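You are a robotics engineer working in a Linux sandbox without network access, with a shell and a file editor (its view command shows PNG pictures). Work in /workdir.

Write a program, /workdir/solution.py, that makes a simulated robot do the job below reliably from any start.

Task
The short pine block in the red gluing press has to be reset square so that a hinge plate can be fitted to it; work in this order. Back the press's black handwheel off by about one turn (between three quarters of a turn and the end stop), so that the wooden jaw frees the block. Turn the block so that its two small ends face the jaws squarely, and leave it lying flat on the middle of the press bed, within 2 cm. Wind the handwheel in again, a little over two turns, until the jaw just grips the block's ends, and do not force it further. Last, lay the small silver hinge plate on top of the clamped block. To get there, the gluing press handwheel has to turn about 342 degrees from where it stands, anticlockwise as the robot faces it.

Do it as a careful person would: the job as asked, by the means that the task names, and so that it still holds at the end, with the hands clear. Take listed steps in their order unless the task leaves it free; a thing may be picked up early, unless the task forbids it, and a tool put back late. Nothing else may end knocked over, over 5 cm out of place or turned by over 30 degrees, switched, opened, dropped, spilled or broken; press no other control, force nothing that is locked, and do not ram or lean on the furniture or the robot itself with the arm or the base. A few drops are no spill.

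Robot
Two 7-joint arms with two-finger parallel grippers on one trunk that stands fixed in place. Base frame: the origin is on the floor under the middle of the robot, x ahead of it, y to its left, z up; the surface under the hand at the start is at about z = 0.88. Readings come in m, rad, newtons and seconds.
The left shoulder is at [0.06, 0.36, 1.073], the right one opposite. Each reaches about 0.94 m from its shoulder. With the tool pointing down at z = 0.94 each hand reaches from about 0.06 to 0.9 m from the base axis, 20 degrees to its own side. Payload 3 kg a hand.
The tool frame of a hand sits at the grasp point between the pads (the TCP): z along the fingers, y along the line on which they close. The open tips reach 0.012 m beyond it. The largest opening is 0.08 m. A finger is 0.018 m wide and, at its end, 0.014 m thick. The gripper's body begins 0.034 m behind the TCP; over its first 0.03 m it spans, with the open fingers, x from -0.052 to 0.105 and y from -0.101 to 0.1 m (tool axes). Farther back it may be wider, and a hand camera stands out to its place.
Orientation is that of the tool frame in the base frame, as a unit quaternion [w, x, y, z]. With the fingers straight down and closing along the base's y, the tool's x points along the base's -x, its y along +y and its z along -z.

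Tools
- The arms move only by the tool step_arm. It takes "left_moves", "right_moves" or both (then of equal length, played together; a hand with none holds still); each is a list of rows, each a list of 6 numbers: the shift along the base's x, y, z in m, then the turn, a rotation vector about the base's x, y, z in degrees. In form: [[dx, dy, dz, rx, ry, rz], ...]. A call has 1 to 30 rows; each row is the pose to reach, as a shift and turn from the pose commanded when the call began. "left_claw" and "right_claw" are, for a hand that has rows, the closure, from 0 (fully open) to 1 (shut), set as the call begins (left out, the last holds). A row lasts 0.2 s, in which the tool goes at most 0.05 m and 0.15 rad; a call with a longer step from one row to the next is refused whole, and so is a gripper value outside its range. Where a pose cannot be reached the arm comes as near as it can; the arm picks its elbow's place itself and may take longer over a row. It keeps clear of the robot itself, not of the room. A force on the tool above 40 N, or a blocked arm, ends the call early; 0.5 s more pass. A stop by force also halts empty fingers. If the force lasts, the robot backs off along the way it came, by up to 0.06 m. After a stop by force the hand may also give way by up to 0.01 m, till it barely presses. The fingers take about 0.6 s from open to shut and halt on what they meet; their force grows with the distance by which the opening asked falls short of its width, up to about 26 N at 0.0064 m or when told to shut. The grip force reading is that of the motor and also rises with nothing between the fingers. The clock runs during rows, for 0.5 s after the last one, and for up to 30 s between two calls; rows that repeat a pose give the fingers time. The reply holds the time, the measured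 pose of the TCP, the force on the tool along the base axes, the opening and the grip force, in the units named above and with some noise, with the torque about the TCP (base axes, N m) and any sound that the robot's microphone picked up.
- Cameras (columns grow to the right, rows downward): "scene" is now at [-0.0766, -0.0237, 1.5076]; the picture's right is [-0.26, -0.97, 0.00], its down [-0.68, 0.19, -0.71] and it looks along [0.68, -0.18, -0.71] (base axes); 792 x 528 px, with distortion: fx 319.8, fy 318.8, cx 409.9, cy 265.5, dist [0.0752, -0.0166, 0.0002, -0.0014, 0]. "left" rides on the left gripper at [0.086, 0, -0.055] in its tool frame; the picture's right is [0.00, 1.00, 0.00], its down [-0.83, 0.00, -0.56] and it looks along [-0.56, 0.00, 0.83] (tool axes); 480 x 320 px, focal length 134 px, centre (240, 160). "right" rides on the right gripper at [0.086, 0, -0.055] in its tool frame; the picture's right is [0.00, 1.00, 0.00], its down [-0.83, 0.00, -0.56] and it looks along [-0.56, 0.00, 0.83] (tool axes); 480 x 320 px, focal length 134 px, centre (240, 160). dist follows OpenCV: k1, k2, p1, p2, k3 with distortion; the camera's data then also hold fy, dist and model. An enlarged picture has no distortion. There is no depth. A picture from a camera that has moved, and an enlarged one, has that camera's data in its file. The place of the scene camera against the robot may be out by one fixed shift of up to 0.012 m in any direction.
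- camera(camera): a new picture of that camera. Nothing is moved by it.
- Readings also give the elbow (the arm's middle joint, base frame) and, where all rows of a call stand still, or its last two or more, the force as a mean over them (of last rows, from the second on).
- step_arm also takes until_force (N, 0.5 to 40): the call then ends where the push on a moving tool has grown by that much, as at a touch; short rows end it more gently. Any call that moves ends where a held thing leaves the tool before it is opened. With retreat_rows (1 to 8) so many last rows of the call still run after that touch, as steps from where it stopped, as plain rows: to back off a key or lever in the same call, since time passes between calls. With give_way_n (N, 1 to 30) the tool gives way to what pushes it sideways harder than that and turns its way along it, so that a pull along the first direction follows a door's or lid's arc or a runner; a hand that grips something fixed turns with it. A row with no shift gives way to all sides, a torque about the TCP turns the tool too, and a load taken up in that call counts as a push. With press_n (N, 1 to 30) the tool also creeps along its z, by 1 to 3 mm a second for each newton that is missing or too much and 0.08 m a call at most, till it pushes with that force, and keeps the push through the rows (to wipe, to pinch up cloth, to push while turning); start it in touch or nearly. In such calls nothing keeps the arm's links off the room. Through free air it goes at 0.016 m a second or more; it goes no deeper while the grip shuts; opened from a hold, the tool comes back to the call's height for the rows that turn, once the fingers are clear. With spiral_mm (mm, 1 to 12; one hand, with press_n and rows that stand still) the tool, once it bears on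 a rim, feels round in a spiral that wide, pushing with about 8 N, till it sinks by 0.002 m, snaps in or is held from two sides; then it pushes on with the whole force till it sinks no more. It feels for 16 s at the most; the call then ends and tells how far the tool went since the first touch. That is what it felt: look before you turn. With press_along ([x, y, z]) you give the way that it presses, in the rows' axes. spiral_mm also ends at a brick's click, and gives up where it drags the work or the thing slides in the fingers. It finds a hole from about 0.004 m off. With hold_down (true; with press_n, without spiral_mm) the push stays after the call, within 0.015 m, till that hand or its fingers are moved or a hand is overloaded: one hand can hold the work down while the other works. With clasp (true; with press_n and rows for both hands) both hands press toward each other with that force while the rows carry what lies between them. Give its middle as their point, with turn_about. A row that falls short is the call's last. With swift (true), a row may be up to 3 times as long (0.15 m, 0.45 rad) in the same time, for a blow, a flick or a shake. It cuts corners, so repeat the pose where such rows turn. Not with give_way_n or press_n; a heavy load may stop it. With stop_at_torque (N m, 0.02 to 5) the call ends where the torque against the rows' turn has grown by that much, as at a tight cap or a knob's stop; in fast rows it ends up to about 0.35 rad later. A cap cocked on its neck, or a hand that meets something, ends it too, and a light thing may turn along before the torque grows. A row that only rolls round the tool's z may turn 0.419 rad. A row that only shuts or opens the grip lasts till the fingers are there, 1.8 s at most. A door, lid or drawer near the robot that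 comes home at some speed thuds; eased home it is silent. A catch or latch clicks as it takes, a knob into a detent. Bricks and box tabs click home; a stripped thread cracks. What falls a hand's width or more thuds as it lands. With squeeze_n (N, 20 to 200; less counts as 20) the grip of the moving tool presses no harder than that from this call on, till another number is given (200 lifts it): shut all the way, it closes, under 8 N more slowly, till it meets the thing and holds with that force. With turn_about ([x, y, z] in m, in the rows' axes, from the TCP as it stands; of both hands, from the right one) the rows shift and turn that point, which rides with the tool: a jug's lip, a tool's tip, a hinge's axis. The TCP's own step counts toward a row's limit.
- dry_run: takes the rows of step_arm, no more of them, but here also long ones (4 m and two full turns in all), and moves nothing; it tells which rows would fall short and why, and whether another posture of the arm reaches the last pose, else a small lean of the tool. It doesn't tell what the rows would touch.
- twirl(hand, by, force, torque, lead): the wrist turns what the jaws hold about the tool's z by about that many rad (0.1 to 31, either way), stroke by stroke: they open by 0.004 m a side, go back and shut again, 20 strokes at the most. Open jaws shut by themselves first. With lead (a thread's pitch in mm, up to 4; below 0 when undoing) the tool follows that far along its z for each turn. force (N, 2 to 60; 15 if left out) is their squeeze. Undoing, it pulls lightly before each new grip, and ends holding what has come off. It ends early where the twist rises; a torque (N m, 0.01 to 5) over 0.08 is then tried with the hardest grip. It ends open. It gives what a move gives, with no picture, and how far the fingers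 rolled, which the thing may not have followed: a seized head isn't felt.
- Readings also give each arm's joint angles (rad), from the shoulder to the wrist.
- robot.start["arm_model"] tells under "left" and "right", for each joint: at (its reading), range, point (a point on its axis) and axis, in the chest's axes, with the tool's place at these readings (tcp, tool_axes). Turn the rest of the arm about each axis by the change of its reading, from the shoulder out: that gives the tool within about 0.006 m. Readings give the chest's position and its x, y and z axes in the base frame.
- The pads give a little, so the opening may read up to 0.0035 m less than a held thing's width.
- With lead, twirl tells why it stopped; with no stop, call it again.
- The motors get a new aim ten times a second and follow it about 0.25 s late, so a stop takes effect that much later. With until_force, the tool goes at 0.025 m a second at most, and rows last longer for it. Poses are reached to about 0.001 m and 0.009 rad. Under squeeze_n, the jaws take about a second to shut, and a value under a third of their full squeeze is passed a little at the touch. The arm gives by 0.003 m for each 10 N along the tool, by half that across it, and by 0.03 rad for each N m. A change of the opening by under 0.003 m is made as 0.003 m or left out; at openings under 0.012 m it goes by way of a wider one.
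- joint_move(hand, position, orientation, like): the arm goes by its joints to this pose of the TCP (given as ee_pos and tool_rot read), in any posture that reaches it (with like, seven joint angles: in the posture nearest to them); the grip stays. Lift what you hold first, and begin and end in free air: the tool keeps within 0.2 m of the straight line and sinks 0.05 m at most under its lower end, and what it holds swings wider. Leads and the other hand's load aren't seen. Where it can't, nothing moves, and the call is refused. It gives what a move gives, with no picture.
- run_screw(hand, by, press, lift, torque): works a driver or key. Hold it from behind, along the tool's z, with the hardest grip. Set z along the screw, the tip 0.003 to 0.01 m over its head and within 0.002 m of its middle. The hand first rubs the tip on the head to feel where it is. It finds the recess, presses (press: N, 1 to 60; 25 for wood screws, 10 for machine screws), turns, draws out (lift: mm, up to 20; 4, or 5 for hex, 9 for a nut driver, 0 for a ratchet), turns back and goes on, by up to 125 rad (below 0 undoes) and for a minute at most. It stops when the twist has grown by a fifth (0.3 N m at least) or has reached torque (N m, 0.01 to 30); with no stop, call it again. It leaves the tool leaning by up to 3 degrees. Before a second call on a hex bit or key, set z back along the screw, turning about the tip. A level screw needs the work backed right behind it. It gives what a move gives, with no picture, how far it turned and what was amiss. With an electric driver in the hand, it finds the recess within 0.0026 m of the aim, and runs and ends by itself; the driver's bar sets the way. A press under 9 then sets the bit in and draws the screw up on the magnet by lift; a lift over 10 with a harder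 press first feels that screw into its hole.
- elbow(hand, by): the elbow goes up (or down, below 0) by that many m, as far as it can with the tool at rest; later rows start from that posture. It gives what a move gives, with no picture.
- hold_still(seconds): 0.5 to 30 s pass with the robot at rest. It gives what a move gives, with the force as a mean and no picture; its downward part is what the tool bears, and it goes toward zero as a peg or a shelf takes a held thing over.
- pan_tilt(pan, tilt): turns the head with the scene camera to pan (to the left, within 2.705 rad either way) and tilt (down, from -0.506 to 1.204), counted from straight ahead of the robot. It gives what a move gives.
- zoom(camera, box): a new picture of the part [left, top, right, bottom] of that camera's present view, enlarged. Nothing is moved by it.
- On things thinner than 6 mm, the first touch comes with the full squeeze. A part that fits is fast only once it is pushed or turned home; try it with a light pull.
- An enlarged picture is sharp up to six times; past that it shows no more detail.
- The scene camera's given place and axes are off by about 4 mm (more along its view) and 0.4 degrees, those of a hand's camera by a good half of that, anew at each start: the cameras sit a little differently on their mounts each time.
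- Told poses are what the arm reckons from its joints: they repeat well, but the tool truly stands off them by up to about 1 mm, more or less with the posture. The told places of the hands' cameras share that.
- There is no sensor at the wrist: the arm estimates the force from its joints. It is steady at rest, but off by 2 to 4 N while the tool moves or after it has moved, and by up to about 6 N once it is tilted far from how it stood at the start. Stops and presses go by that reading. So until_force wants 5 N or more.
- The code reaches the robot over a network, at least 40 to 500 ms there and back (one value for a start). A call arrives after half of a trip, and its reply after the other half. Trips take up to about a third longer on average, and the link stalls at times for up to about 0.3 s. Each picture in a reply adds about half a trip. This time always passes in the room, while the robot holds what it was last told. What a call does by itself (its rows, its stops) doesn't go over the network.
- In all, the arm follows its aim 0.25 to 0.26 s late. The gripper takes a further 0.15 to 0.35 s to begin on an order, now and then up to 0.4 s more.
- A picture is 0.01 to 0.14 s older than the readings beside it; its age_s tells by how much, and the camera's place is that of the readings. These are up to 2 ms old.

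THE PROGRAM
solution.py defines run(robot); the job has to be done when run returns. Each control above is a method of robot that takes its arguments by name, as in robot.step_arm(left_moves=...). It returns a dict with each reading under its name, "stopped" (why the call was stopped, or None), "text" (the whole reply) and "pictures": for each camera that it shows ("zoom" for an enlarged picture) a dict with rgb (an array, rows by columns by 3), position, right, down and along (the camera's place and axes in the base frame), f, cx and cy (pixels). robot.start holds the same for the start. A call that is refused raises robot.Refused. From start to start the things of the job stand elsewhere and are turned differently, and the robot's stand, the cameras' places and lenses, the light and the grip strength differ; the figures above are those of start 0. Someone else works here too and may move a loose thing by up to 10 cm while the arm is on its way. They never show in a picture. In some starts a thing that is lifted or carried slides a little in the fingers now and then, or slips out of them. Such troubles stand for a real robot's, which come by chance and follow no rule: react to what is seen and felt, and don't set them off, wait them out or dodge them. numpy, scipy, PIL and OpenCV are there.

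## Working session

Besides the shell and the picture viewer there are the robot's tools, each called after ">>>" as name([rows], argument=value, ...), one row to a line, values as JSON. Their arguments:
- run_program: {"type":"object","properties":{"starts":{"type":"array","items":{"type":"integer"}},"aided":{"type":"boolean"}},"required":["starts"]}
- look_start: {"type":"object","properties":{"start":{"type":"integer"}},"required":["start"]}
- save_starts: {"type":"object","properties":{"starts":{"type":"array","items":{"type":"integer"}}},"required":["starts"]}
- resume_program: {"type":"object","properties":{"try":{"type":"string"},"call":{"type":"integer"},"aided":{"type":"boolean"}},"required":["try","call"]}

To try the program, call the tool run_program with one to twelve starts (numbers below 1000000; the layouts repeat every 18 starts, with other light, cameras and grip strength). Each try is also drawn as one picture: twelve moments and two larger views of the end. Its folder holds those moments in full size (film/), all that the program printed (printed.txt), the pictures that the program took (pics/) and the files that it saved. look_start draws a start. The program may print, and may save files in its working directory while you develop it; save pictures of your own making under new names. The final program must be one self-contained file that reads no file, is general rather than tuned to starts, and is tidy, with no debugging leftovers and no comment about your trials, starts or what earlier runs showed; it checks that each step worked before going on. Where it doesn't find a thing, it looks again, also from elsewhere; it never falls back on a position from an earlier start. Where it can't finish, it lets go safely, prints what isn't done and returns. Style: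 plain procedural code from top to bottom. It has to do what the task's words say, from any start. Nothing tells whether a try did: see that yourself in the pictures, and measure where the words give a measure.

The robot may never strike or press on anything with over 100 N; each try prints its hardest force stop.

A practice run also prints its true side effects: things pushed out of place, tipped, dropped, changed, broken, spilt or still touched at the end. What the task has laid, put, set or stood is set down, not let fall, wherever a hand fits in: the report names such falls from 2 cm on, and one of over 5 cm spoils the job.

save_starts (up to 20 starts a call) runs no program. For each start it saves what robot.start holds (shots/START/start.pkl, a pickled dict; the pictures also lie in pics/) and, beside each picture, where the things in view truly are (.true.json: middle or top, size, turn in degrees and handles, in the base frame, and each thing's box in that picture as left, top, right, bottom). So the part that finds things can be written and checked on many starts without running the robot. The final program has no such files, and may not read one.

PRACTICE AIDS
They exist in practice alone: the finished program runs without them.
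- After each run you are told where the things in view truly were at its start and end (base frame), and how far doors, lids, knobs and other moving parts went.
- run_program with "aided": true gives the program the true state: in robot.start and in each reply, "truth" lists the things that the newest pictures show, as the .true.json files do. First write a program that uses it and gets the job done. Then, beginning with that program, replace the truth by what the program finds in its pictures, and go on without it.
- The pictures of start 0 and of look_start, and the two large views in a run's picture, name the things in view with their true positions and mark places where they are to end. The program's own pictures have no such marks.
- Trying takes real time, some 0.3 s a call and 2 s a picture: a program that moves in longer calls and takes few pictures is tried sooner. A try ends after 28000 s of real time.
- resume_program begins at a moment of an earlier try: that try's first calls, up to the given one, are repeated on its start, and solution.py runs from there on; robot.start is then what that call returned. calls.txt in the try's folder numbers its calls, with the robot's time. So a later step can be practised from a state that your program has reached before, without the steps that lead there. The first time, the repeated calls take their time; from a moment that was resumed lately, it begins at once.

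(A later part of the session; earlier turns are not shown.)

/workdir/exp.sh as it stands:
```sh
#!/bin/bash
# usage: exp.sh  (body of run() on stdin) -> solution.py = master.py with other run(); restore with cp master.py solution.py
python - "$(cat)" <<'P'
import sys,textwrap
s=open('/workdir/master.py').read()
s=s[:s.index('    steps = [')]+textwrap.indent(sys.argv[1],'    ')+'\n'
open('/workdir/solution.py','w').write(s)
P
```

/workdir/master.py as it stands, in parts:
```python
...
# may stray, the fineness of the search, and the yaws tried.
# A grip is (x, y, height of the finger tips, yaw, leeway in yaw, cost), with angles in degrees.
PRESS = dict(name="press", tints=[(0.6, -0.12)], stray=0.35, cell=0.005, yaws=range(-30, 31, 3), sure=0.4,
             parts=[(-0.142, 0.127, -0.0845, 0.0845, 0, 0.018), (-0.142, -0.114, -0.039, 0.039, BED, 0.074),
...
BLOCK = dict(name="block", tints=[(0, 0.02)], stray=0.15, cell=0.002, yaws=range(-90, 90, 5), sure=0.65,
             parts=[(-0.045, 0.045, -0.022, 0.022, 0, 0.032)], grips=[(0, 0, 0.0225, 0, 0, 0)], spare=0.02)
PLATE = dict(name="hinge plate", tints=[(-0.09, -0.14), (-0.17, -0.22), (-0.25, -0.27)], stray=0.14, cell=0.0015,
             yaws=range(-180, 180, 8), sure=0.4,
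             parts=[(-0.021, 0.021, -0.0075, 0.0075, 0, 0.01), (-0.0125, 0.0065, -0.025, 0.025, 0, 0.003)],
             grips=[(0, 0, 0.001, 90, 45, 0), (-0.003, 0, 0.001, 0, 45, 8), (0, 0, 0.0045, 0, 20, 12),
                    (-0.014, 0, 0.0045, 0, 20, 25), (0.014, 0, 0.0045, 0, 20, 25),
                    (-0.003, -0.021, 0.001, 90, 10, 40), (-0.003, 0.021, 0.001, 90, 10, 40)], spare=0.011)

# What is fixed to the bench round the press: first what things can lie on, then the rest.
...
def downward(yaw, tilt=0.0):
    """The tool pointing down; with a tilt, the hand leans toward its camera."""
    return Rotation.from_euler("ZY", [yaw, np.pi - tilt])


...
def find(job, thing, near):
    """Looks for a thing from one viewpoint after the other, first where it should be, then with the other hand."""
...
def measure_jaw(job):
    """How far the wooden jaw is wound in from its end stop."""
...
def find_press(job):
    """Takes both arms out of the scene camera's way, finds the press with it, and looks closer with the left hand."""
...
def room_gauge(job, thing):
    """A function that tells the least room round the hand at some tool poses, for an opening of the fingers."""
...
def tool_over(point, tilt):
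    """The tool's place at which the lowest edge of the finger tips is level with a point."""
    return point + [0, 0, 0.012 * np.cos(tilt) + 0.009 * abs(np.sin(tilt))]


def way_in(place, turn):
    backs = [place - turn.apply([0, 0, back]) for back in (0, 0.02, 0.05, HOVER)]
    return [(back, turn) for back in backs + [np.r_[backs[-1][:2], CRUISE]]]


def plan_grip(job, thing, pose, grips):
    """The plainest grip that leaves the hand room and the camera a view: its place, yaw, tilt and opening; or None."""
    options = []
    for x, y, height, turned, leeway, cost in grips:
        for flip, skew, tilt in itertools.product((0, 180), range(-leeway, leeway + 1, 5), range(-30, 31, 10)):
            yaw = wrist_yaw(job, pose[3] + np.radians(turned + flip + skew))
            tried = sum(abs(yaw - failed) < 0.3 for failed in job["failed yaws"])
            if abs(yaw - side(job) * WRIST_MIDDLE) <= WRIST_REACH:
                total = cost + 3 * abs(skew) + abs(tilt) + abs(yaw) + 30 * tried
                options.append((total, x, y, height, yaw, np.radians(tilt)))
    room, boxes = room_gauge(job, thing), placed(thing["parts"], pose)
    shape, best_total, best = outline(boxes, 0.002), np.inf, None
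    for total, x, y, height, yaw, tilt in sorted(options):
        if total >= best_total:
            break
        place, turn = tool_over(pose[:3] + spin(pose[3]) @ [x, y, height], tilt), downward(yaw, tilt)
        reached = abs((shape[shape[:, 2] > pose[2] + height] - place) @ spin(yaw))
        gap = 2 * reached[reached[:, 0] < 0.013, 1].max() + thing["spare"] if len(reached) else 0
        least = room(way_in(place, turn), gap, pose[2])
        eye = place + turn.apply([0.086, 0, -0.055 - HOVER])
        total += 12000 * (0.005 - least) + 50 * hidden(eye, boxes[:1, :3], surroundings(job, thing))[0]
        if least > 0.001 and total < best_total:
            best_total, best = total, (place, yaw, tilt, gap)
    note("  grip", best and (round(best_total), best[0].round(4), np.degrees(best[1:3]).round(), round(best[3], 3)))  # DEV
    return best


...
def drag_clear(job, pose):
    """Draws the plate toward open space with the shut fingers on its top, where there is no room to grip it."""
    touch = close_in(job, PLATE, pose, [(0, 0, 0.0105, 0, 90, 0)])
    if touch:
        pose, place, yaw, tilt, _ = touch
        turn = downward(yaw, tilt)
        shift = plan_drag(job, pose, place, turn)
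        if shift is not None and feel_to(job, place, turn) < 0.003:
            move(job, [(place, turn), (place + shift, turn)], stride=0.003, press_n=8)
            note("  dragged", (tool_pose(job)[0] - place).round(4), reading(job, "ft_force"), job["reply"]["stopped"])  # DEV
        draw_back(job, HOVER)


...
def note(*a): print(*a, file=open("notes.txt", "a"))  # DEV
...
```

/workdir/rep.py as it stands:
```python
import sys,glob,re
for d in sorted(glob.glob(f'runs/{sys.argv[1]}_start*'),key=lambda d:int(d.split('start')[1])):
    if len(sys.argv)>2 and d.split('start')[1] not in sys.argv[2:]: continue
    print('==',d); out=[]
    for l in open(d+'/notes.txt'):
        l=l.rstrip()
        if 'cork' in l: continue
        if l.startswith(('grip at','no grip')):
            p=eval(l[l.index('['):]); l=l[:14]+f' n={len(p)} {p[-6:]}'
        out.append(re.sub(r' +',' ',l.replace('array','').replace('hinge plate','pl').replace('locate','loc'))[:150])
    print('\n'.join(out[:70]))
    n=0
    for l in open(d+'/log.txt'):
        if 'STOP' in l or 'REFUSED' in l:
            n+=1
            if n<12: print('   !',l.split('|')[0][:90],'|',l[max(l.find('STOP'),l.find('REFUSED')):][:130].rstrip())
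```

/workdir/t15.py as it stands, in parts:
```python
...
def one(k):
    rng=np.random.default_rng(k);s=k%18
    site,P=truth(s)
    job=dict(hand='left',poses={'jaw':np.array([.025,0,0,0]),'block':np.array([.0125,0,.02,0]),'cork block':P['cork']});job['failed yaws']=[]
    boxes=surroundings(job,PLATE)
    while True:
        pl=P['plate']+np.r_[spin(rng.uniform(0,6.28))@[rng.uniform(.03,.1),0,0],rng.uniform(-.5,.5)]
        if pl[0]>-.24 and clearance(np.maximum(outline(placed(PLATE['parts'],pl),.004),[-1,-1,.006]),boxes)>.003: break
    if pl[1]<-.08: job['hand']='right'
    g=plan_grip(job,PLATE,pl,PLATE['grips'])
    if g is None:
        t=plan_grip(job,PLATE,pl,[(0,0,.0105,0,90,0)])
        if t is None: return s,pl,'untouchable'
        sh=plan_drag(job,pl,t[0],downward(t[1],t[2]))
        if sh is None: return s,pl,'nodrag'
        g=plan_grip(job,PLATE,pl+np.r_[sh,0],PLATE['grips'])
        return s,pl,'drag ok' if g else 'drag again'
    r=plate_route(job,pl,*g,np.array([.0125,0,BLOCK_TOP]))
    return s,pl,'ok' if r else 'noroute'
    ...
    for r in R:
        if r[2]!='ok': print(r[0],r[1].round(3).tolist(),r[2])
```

```bash
cd /workdir && python - <<'E'
s=open('master.py').read()
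def rep(a,b):
    global s
    assert s.count(a)==1,(s.count(a),a)
    s=s.replace(a,b)
rep('''# A grip is (x, y, height of the finger tips, yaw, leeway in yaw, cost), with angles in degrees.
''','''# A grip is (x, y, height of the finger tips, yaw, leeway in yaw, greatest tilt, cost), with angles in degrees.
''')
rep('grips=[(0, 0, 0.0225, 0, 0, 0)]','grips=[(0, 0, 0.0225, 0, 0, 30, 0)]')
rep('''grips=[(0, 0, 0.001, 90, 45, 0), (-0.003, 0, 0.001, 0, 45, 8), (0, 0, 0.0045, 0, 20, 12),
                    (-0.014, 0, 0.0045, 0, 20, 25), (0.014, 0, 0.0045, 0, 20, 25),
                    (-0.003, -0.021, 0.001, 90, 10, 40), (-0.003, 0.021, 0.001, 90, 10, 40)], spare=0.011)
''','''grips=[(0, 0, 0.001, 90, 45, 30, 0), (-0.003, 0, 0.001, 0, 45, 30, 8), (0, 0, 0.0045, 0, 20, 30, 12),
                    (-0.014, 0, 0.0045, 0, 20, 30, 25), (0.014, 0, 0.0045, 0, 20, 30, 25),
                    (-0.003, -0.021, 0.001, 90, 10, 30, 40), (-0.003, 0.021, 0.001, 90, 10, 30, 40)],
             touches=[(x, 0, 0.0105, 0, 90, 50, 1000 * abs(x)) for x in (0, -0.015, 0.015)], spare=0.011)
''')
rep('''    for x, y, height, turned, leeway, cost in grips:
        for flip, skew, tilt in itertools.product((0, 180), range(-leeway, leeway + 1, 5), range(-30, 31, 10)):
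''','''    for x, y, height, turned, leeway, lean, cost in grips:
        for flip, skew, tilt in itertools.product((0, 180), range(-leeway, leeway + 1, 5), range(-lean, lean + 1, 10)):
''')
rep('''[(0, 0, 0.0105, 0, 90, 0)])''','''PLATE["touches"])''')
rep('''stride=0.003, press_n=8)''','''stride=0.003, press_n=8, press_along=[0, 0, -1])''')
open('master.py','w').write(s)
t=open('t15.py').read().replace("[(0,0,.0105,0,90,0)]","PLATE['touches']").replace("return s,pl,'drag ok' if g else 'drag again'","return s,pl,'drag ok' if g else 'drag again',np.degrees(t[1:3]).round(),sh.round(3)").replace("r[2])\n","r[2:])\n").replace("if r[2]!='ok': print(r[0],r[1].round(3).tolist(),r[2])","if r[2]!='ok': print(r[0],r[1].round(3).tolist(),*r[2:])")
open('t15.py','w').write(t)
E
cp master.py solution.py; time python t15.py
```

```text
Counter({'ok': 124, 'untouchable': 15, 'drag ok': 4, 'drag again': 1})
8 [-0.203, 0.037, 0.0, -0.772] ('untouchable',)
11 [0.149, 0.309, 0.0, -2.098] ('drag again', array([-0., 30.]), array([-0.01, -0.02,  0.  ]))
13 [0.178, 0.131, 0.0, -1.923] ('untouchable',)
15 [0.156, 0.144, 0.0, -0.04] ('untouchable',)
10 [0.146, 0.12, 0.0, -0.432] ('untouchable',)
11 [0.167, 0.282, 0.0, -2.18] ('untouchable',)
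17 [0.183, 0.18, 0.0, -0.442] ('untouchable',)
11 [0.168, 0.281, 0.0, -2.324] ('untouchable',)
12 [0.112, 0.142, 0.0, -0.235] ('drag ok', array([-203.,  -50.]), array([-0.03,  0.03,  0.  ]))
15 [0.167, 0.106, 0.0, -0.174] ('untouchable',)
7 [0.162, 0.184, 0.0, 2.901] ('drag ok', array([ 6., 30.]), array([-0.04,  0.  ,  0.  ]))
10 [0.181, 0.192, 0.0, -0.98] ('untouchable',)
3 [0.147, 0.139, 0.0, -2.746] ('untouchable',)
8 [-0.183, 0.082, 0.0, -0.878] ('drag ok', array([-85.,   0.]), array([-0.02,  0.02,  0.  ]))
10 [0.128, 0.132, 0.0, -0.909] ('untouchable',)
14 [0.114, 0.111, 0.0, -1.733] ('untouchable',)
7 [0.11, 0.132, 0.0, 2.523] ('drag ok', array([-210.,  -50.]), array([-0.02,  0.04,  0.  ]))
10 [0.178, 0.153, 0.0, -0.921] ('untouchable',)
11 [0.156, 0.327, 0.0, -2.675] ('untouchable',)
7 [0.197, 0.191, 0.0, 2.339] ('untouchable',)
real	2m52.803s
user	4m3.669s
sys	0m51.444s
```

```bash
cd /workdir && ./exp.sh <<'E'
find_press(job)
measure_jaw(job); find(job, BLOCK, (0, 0))
job["failed yaws"] = []
pose = find(job, PLATE, (0, 0.2))
drag_clear(job, pose)
pose = find(job, PLATE, pose[:2])
plain = plan_grip
def forced(job, thing, pose, grips):
    tilt, yaw = np.radians(-50), np.radians(-203)
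    place = tool_over(pose[:3] + [0, 0, 0.0105], tilt)
    note("room", room_gauge(job, thing)(way_in(place, downward(yaw, tilt)), 0, 0))
    return (place, yaw, tilt, 0) if room_gauge(job, thing)(way_in(place, downward(yaw, tilt)), 0, 0) > 0.001 else None
globals()["plan_grip"] = forced
drag_clear(job, pose)
pose = find(job, PLATE, pose[:2])
E
```

```text
(no output)
```

>>> run_program(starts=[13,15])

```text
start 13: the program ran to its end; ended at 74 s after 32 calls; force stops 0; side effects: none; picture: runs/019_start13/film.png
truly, at the start (base frame, m): gluing press handwheel middle [0.228, -0.107, 0.952], turned to 432.0 degrees (shut 0.0, open 1080.0); pine offcut middle [0.518, -0.055, 0.916], turned 26.0 degrees; gluing press bed top [0.513, -0.1, 0.9], turned -90.0 degrees; hinge plate middle [0.631, 0.099, 0.885], turned -128.0 degrees; compressor switch middle [0.698, 0.05, 1.08], turned to -7.0 degrees (shut -7.0, open 7.0); compressor regulator middle [0.69, 0.005, 1.13], turned to -0.0 degrees (shut 0.0, open 180.0); back right screw middle [0.54, 0.239, 0.967], turned to 1800.0 degrees (shut 0.0, open 1800.0); compressor drain valve middle [0.665, 0.153, 0.935], turned to -0.0 degrees (shut 0.0, open 90.0); compressor relief pull middle [0.662, -0.07, 1.01], slid to -0.0 (shut 0.0, open 0.008); thick packers drawer middle [0.795, 0.033, 1.226], slid to -0.0 (shut 0.0, open 0.13); brown plugs drawer middle [0.795, 0.169, 1.307], slid to 0.0 (shut 0.0, open 0.13); compressor fan middle [0.775, -0.096, 1.12], turned to 0.0 degrees (shut 0.0, open 360.0); coach screws drawer middle [0.795, 0.033, 1.307], slid to 0.0 (shut 0.0, open 0.13); carpenter pencil middle [0.78, 0.099, 0.884], turned 70.0 degrees; cork sanding block middle [0.372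, 0.15, 0.896], turned 8.0 degrees; gluing press jaw middle [0.453, -0.1, 0.922], slid to 0.012 (shut 0.0, open 0.03)
truly, at the end (base frame, m): gluing press handwheel middle [0.228, -0.107, 0.952], turned to 432.0 degrees (shut 0.0, open 1080.0); pine offcut middle [0.518, -0.055, 0.916], turned 26.0 degrees; gluing press bed top [0.513, -0.1, 0.9], turned -90.0 degrees; hinge plate middle [0.7, 0.053, 0.885], turned -129.0 degrees; compressor regulator middle [0.69, 0.005, 1.13], turned to -0.0 degrees (shut 0.0, open 180.0); compressor switch middle [0.698, 0.05, 1.08], turned to -7.0 degrees (shut -7.0, open 7.0); back right screw middle [0.54, 0.239, 0.967], turned to 1800.0 degrees (shut 0.0, open 1800.0); cork sanding block middle [0.372, 0.15, 0.896], turned 8.0 degrees; compressor relief pull middle [0.662, -0.07, 1.01], slid to -0.0 (shut 0.0, open 0.008); gluing press jaw middle [0.453, -0.1, 0.922], slid to 0.012 (shut 0.0, open 0.03); compressor drain valve middle [0.665, 0.153, 0.935], turned to -0.0 degrees (shut 0.0, open 90.0); air clamp ram middle [0.4, -0.79, 0.968], slid to -0.0 (shut 0.0, open 0.045); thick packers drawer middle [0.795, 0.033, 1.226], slid to -0.0 (shut 0.0, open 0.13); compressor fan middle [0.775, -0.096, 1.12], turned to 0.0 degrees (shut 0.0, open 360.0); glue brush middle [0.358, -0.562, 0.887], turned 80.0 degrees; coach screws drawer middle [0.795, 0.033, 1.307], slid to 0.0 (shut 0.0, open 0.13)
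truly, parts that move: gluing press handwheel turns from 0 (shut) to 1080 (open) degrees: 432 at the start, 432 to 432 on the way, 432 at the end; compressor switch turns from -7 (shut) to 7 (open) degrees: -7 at the start, -7 to -7 on the way, -7 at the end; compressor regulator turns from 0 (shut) to 180 (open) degrees: -0 at the start, -0 to -0 on the way, -0 at the end; back right screw turns from 0 (shut) to 1800 (open) degrees: 1800 at the start, 1800 to 1800 on the way, 1800 at the end; compressor drain valve turns from 0 (shut) to 90 (open) degrees: -0 at the start, -0 to -0 on the way, -0 at the end; compressor relief pull slides from 0 (shut) to 8 (open) mm: -0 at the start, -0 to -0 on the way, -0 at the end; thick packers drawer slides from 0 (shut) to 130 (open) mm: -0 at the start, -0 to -0 on the way, -0 at the end; brown plugs drawer slides from 0 (shut) to 130 (open) mm: 0 at the start, 0 to 0 on the way, 0 at the end

start 15: the program ran to its end; ended at 130 s after 48 calls; force stops 0; side effects: none; picture: runs/019_start15/film.png
truly, at the start (base frame, m): gluing press handwheel middle [0.278, -0.157, 0.952], turned to 432.0 degrees (shut 0.0, open 1080.0); pine offcut middle [0.568, -0.105, 0.916], turned 26.0 degrees; gluing press bed top [0.563, -0.15, 0.9], turned -90.0 degrees; hinge plate middle [0.651, -0.025, 0.885], turned 18.0 degrees; compressor switch middle [0.748, 0.0, 1.08], turned to -7.0 degrees (shut -7.0, open 7.0); compressor regulator middle [0.74, -0.045, 1.13], turned to -0.0 degrees (shut 0.0, open 180.0); back right screw middle [0.59, 0.189, 0.967], turned to 1800.0 degrees (shut 0.0, open 1800.0); compressor relief pull middle [0.712, -0.12, 1.01], slid to -0.0 (shut 0.0, open 0.008); front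 right screw middle [0.47, 0.189, 0.982], turned to 0.0 degrees (shut 0.0, open 1800.0); compressor drain valve middle [0.715, 0.103, 0.935], turned to -0.0 degrees (shut 0.0, open 90.0); front right screw thread middle [0.47, 0.189, 0.962], slid to 0.0 (shut 0.0, open 0.015); gluing press jaw middle [0.503, -0.15, 0.922], slid to 0.012 (shut 0.0, open 0.03); cork sanding block middle [0.39, 0.024, 0.896], turned 8.0 degrees; glue pot switch middle [0.596, -0.568, 0.906], turned to -7.0 degrees (shut -7.0, open 7.0); glue brush middle [0.408, -0.612, 0.887], turned 80.0 degrees; carpenter pencil middle [0.83, 0.049, 0.884], turned 70.0 degrees
truly, at the end (base frame, m): gluing press handwheel middle [0.278, -0.157, 0.952], turned to 432.0 degrees (shut 0.0, open 1080.0); pine offcut middle [0.568, -0.105, 0.916], turned 26.0 degrees; gluing press bed top [0.563, -0.15, 0.9], turned -90.0 degrees; hinge plate middle [0.598, 0.042, 0.885], turned 18.0 degrees; front right screw middle [0.47, 0.189, 0.982], turned to 0.0 degrees (shut 0.0, open 1800.0); compressor regulator middle [0.74, -0.045, 1.13], turned to -0.0 degrees (shut 0.0, open 180.0); compressor switch middle [0.748, 0.0, 1.08], turned to -7.0 degrees (shut -7.0, open 7.0); front right screw thread middle [0.47, 0.189, 0.962], slid to 0.0 (shut 0.0, open 0.015); back right screw middle [0.59, 0.189, 0.967], turned to 1800.0 degrees (shut 0.0, open 1800.0); compressor relief pull middle [0.712, -0.12, 1.01], slid to -0.0 (shut 0.0, open 0.008); gluing press jaw middle [0.503, -0.15, 0.922], slid to 0.012 (shut 0.0, open 0.03); cork sanding block middle [0.39, 0.024, 0.896], turned 8.0 degrees; compressor drain valve middle [0.715, 0.103, 0.935], turned to -0.0 degrees (shut 0.0, open 90.0); thick packers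 drawer middle [0.845, -0.017, 1.226], slid to -0.0 (shut 0.0, open 0.13); compressor fan middle [0.825, -0.146, 1.12], turned to 0.0 degrees (shut 0.0, open 360.0); glue brush middle [0.408, -0.612, 0.887], turned 80.0 degrees
truly, parts that move: gluing press handwheel turns from 0 (shut) to 1080 (open) degrees: 432 at the start, 432 to 432 on the way, 432 at the end; compressor switch turns from -7 (shut) to 7 (open) degrees: -7 at the start, -7 to -7 on the way, -7 at the end; compressor regulator turns from 0 (shut) to 180 (open) degrees: -0 at the start, -0 to -0 on the way, -0 at the end; back right screw turns from 0 (shut) to 1800 (open) degrees: 1800 at the start, 1800 to 1800 on the way, 1800 at the end; compressor relief pull slides from 0 (shut) to 8 (open) mm: -0 at the start, -0 to -0 on the way, -0 at the end; front right screw turns from 0 (shut) to 1800 (open) degrees: 0 at the start, 0 to 0 on the way, 0 at the end; compressor drain valve turns from 0 (shut) to 90 (open) degrees: -0 at the start, -0 to -0 on the way, -0 at the end; front right screw thread slides from 0 (shut) to 15 (open) mm: 0 at the start, 0 to 0 on the way, 0 at the end
```

```bash
cd /workdir && cp master.py solution.py; python rep.py 019
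```

```text
== runs/019_start13
scene 0.58 [ 0.532 -0.105 0. 0. ]
site [ 0.5116 -0.0993 0.88 0.0013] [-0.0005 -0.001 -0.0002 0.0042 0.0021 -0.0024] 0.51
 jaw 0.87 [ 0.0125 -0.0002 0. 0.0003]
 loc block [0.35, 0.86] [0.006 0.0475 0.02 0.5236]
 loc pl [0.7, 0.02, 0.03] [ 0.118 0.201 0. -2.3038]
 grip (72, ([0.1089, 0.1886, 0.0255]), ([-133., -40.]), 0)
 loc pl [0.69] [ 0.1177 0.1984 0. -2.3038]
 loc pl [0.12] None
 hidden look 1.0 0.03
 loc pl [0.62, 0.02, 0.03] [ 0.187 0.1545 0. -2.3038]
room -0.040746050671815505
 loc pl [0.62, 0.02, 0.03] [ 0.1855 0.156 0. -2.3038]
== runs/019_start15
scene 0.58 [ 0.562 -0.16 0. 0. ]
site [ 0.5628 -0.1496 0.88 0.001 ] [ 0.0005 0.0031 0.0033 0.0049 0.0007 -0.003 ] 0.59
 jaw 0.83 [ 0.0116 -0.0008 0. 0.0013]
 loc block [0.49, 0.82] [0.004 0.0475 0.02 0.4363]
 loc pl [0.6, 0.04] [0.0865 0.126 0. 0.3491]
 grip (223, ([0.0727, 0.1218, 0.0239]), ([-33., 10.]), 0)
 loc pl [0.76] [0.0881 0.1242 0. 0.3491]
 loc pl [0.79] [0.0878 0.1241 0. 0.3491]
 drag [-0.01164686 0.04346666 0. ]
 dragged [-0.0107 0.0412 -0.0002] [0.0, -5.0, 8.5] None
 loc pl [0.13, 0.05, 0.03] None
 loc pl [0.11, 0.05, 0.03] None
 loc pl [0.69, 0.09] [0.0745 0.1695 0. 0.3491]
room 0.005
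 loc pl [0.84] [0.0745 0.1691 0. 0.3491]
 loc pl [0.8] [0.0741 0.1699 0. 0.3491]
 drag [-0.03897114 0.0225 0. ]
 dragged [-0.0385 0.0215 -0.0005] [4.4, -1.7, 8.2] None
 loc pl [0.75, 0.06] [0.0325 0.1935 0. 0.3491]
```

```bash
cd /workdir && cp master.py solution.py && cp master.py v/sol_4.py
```

```text
(no output)
```

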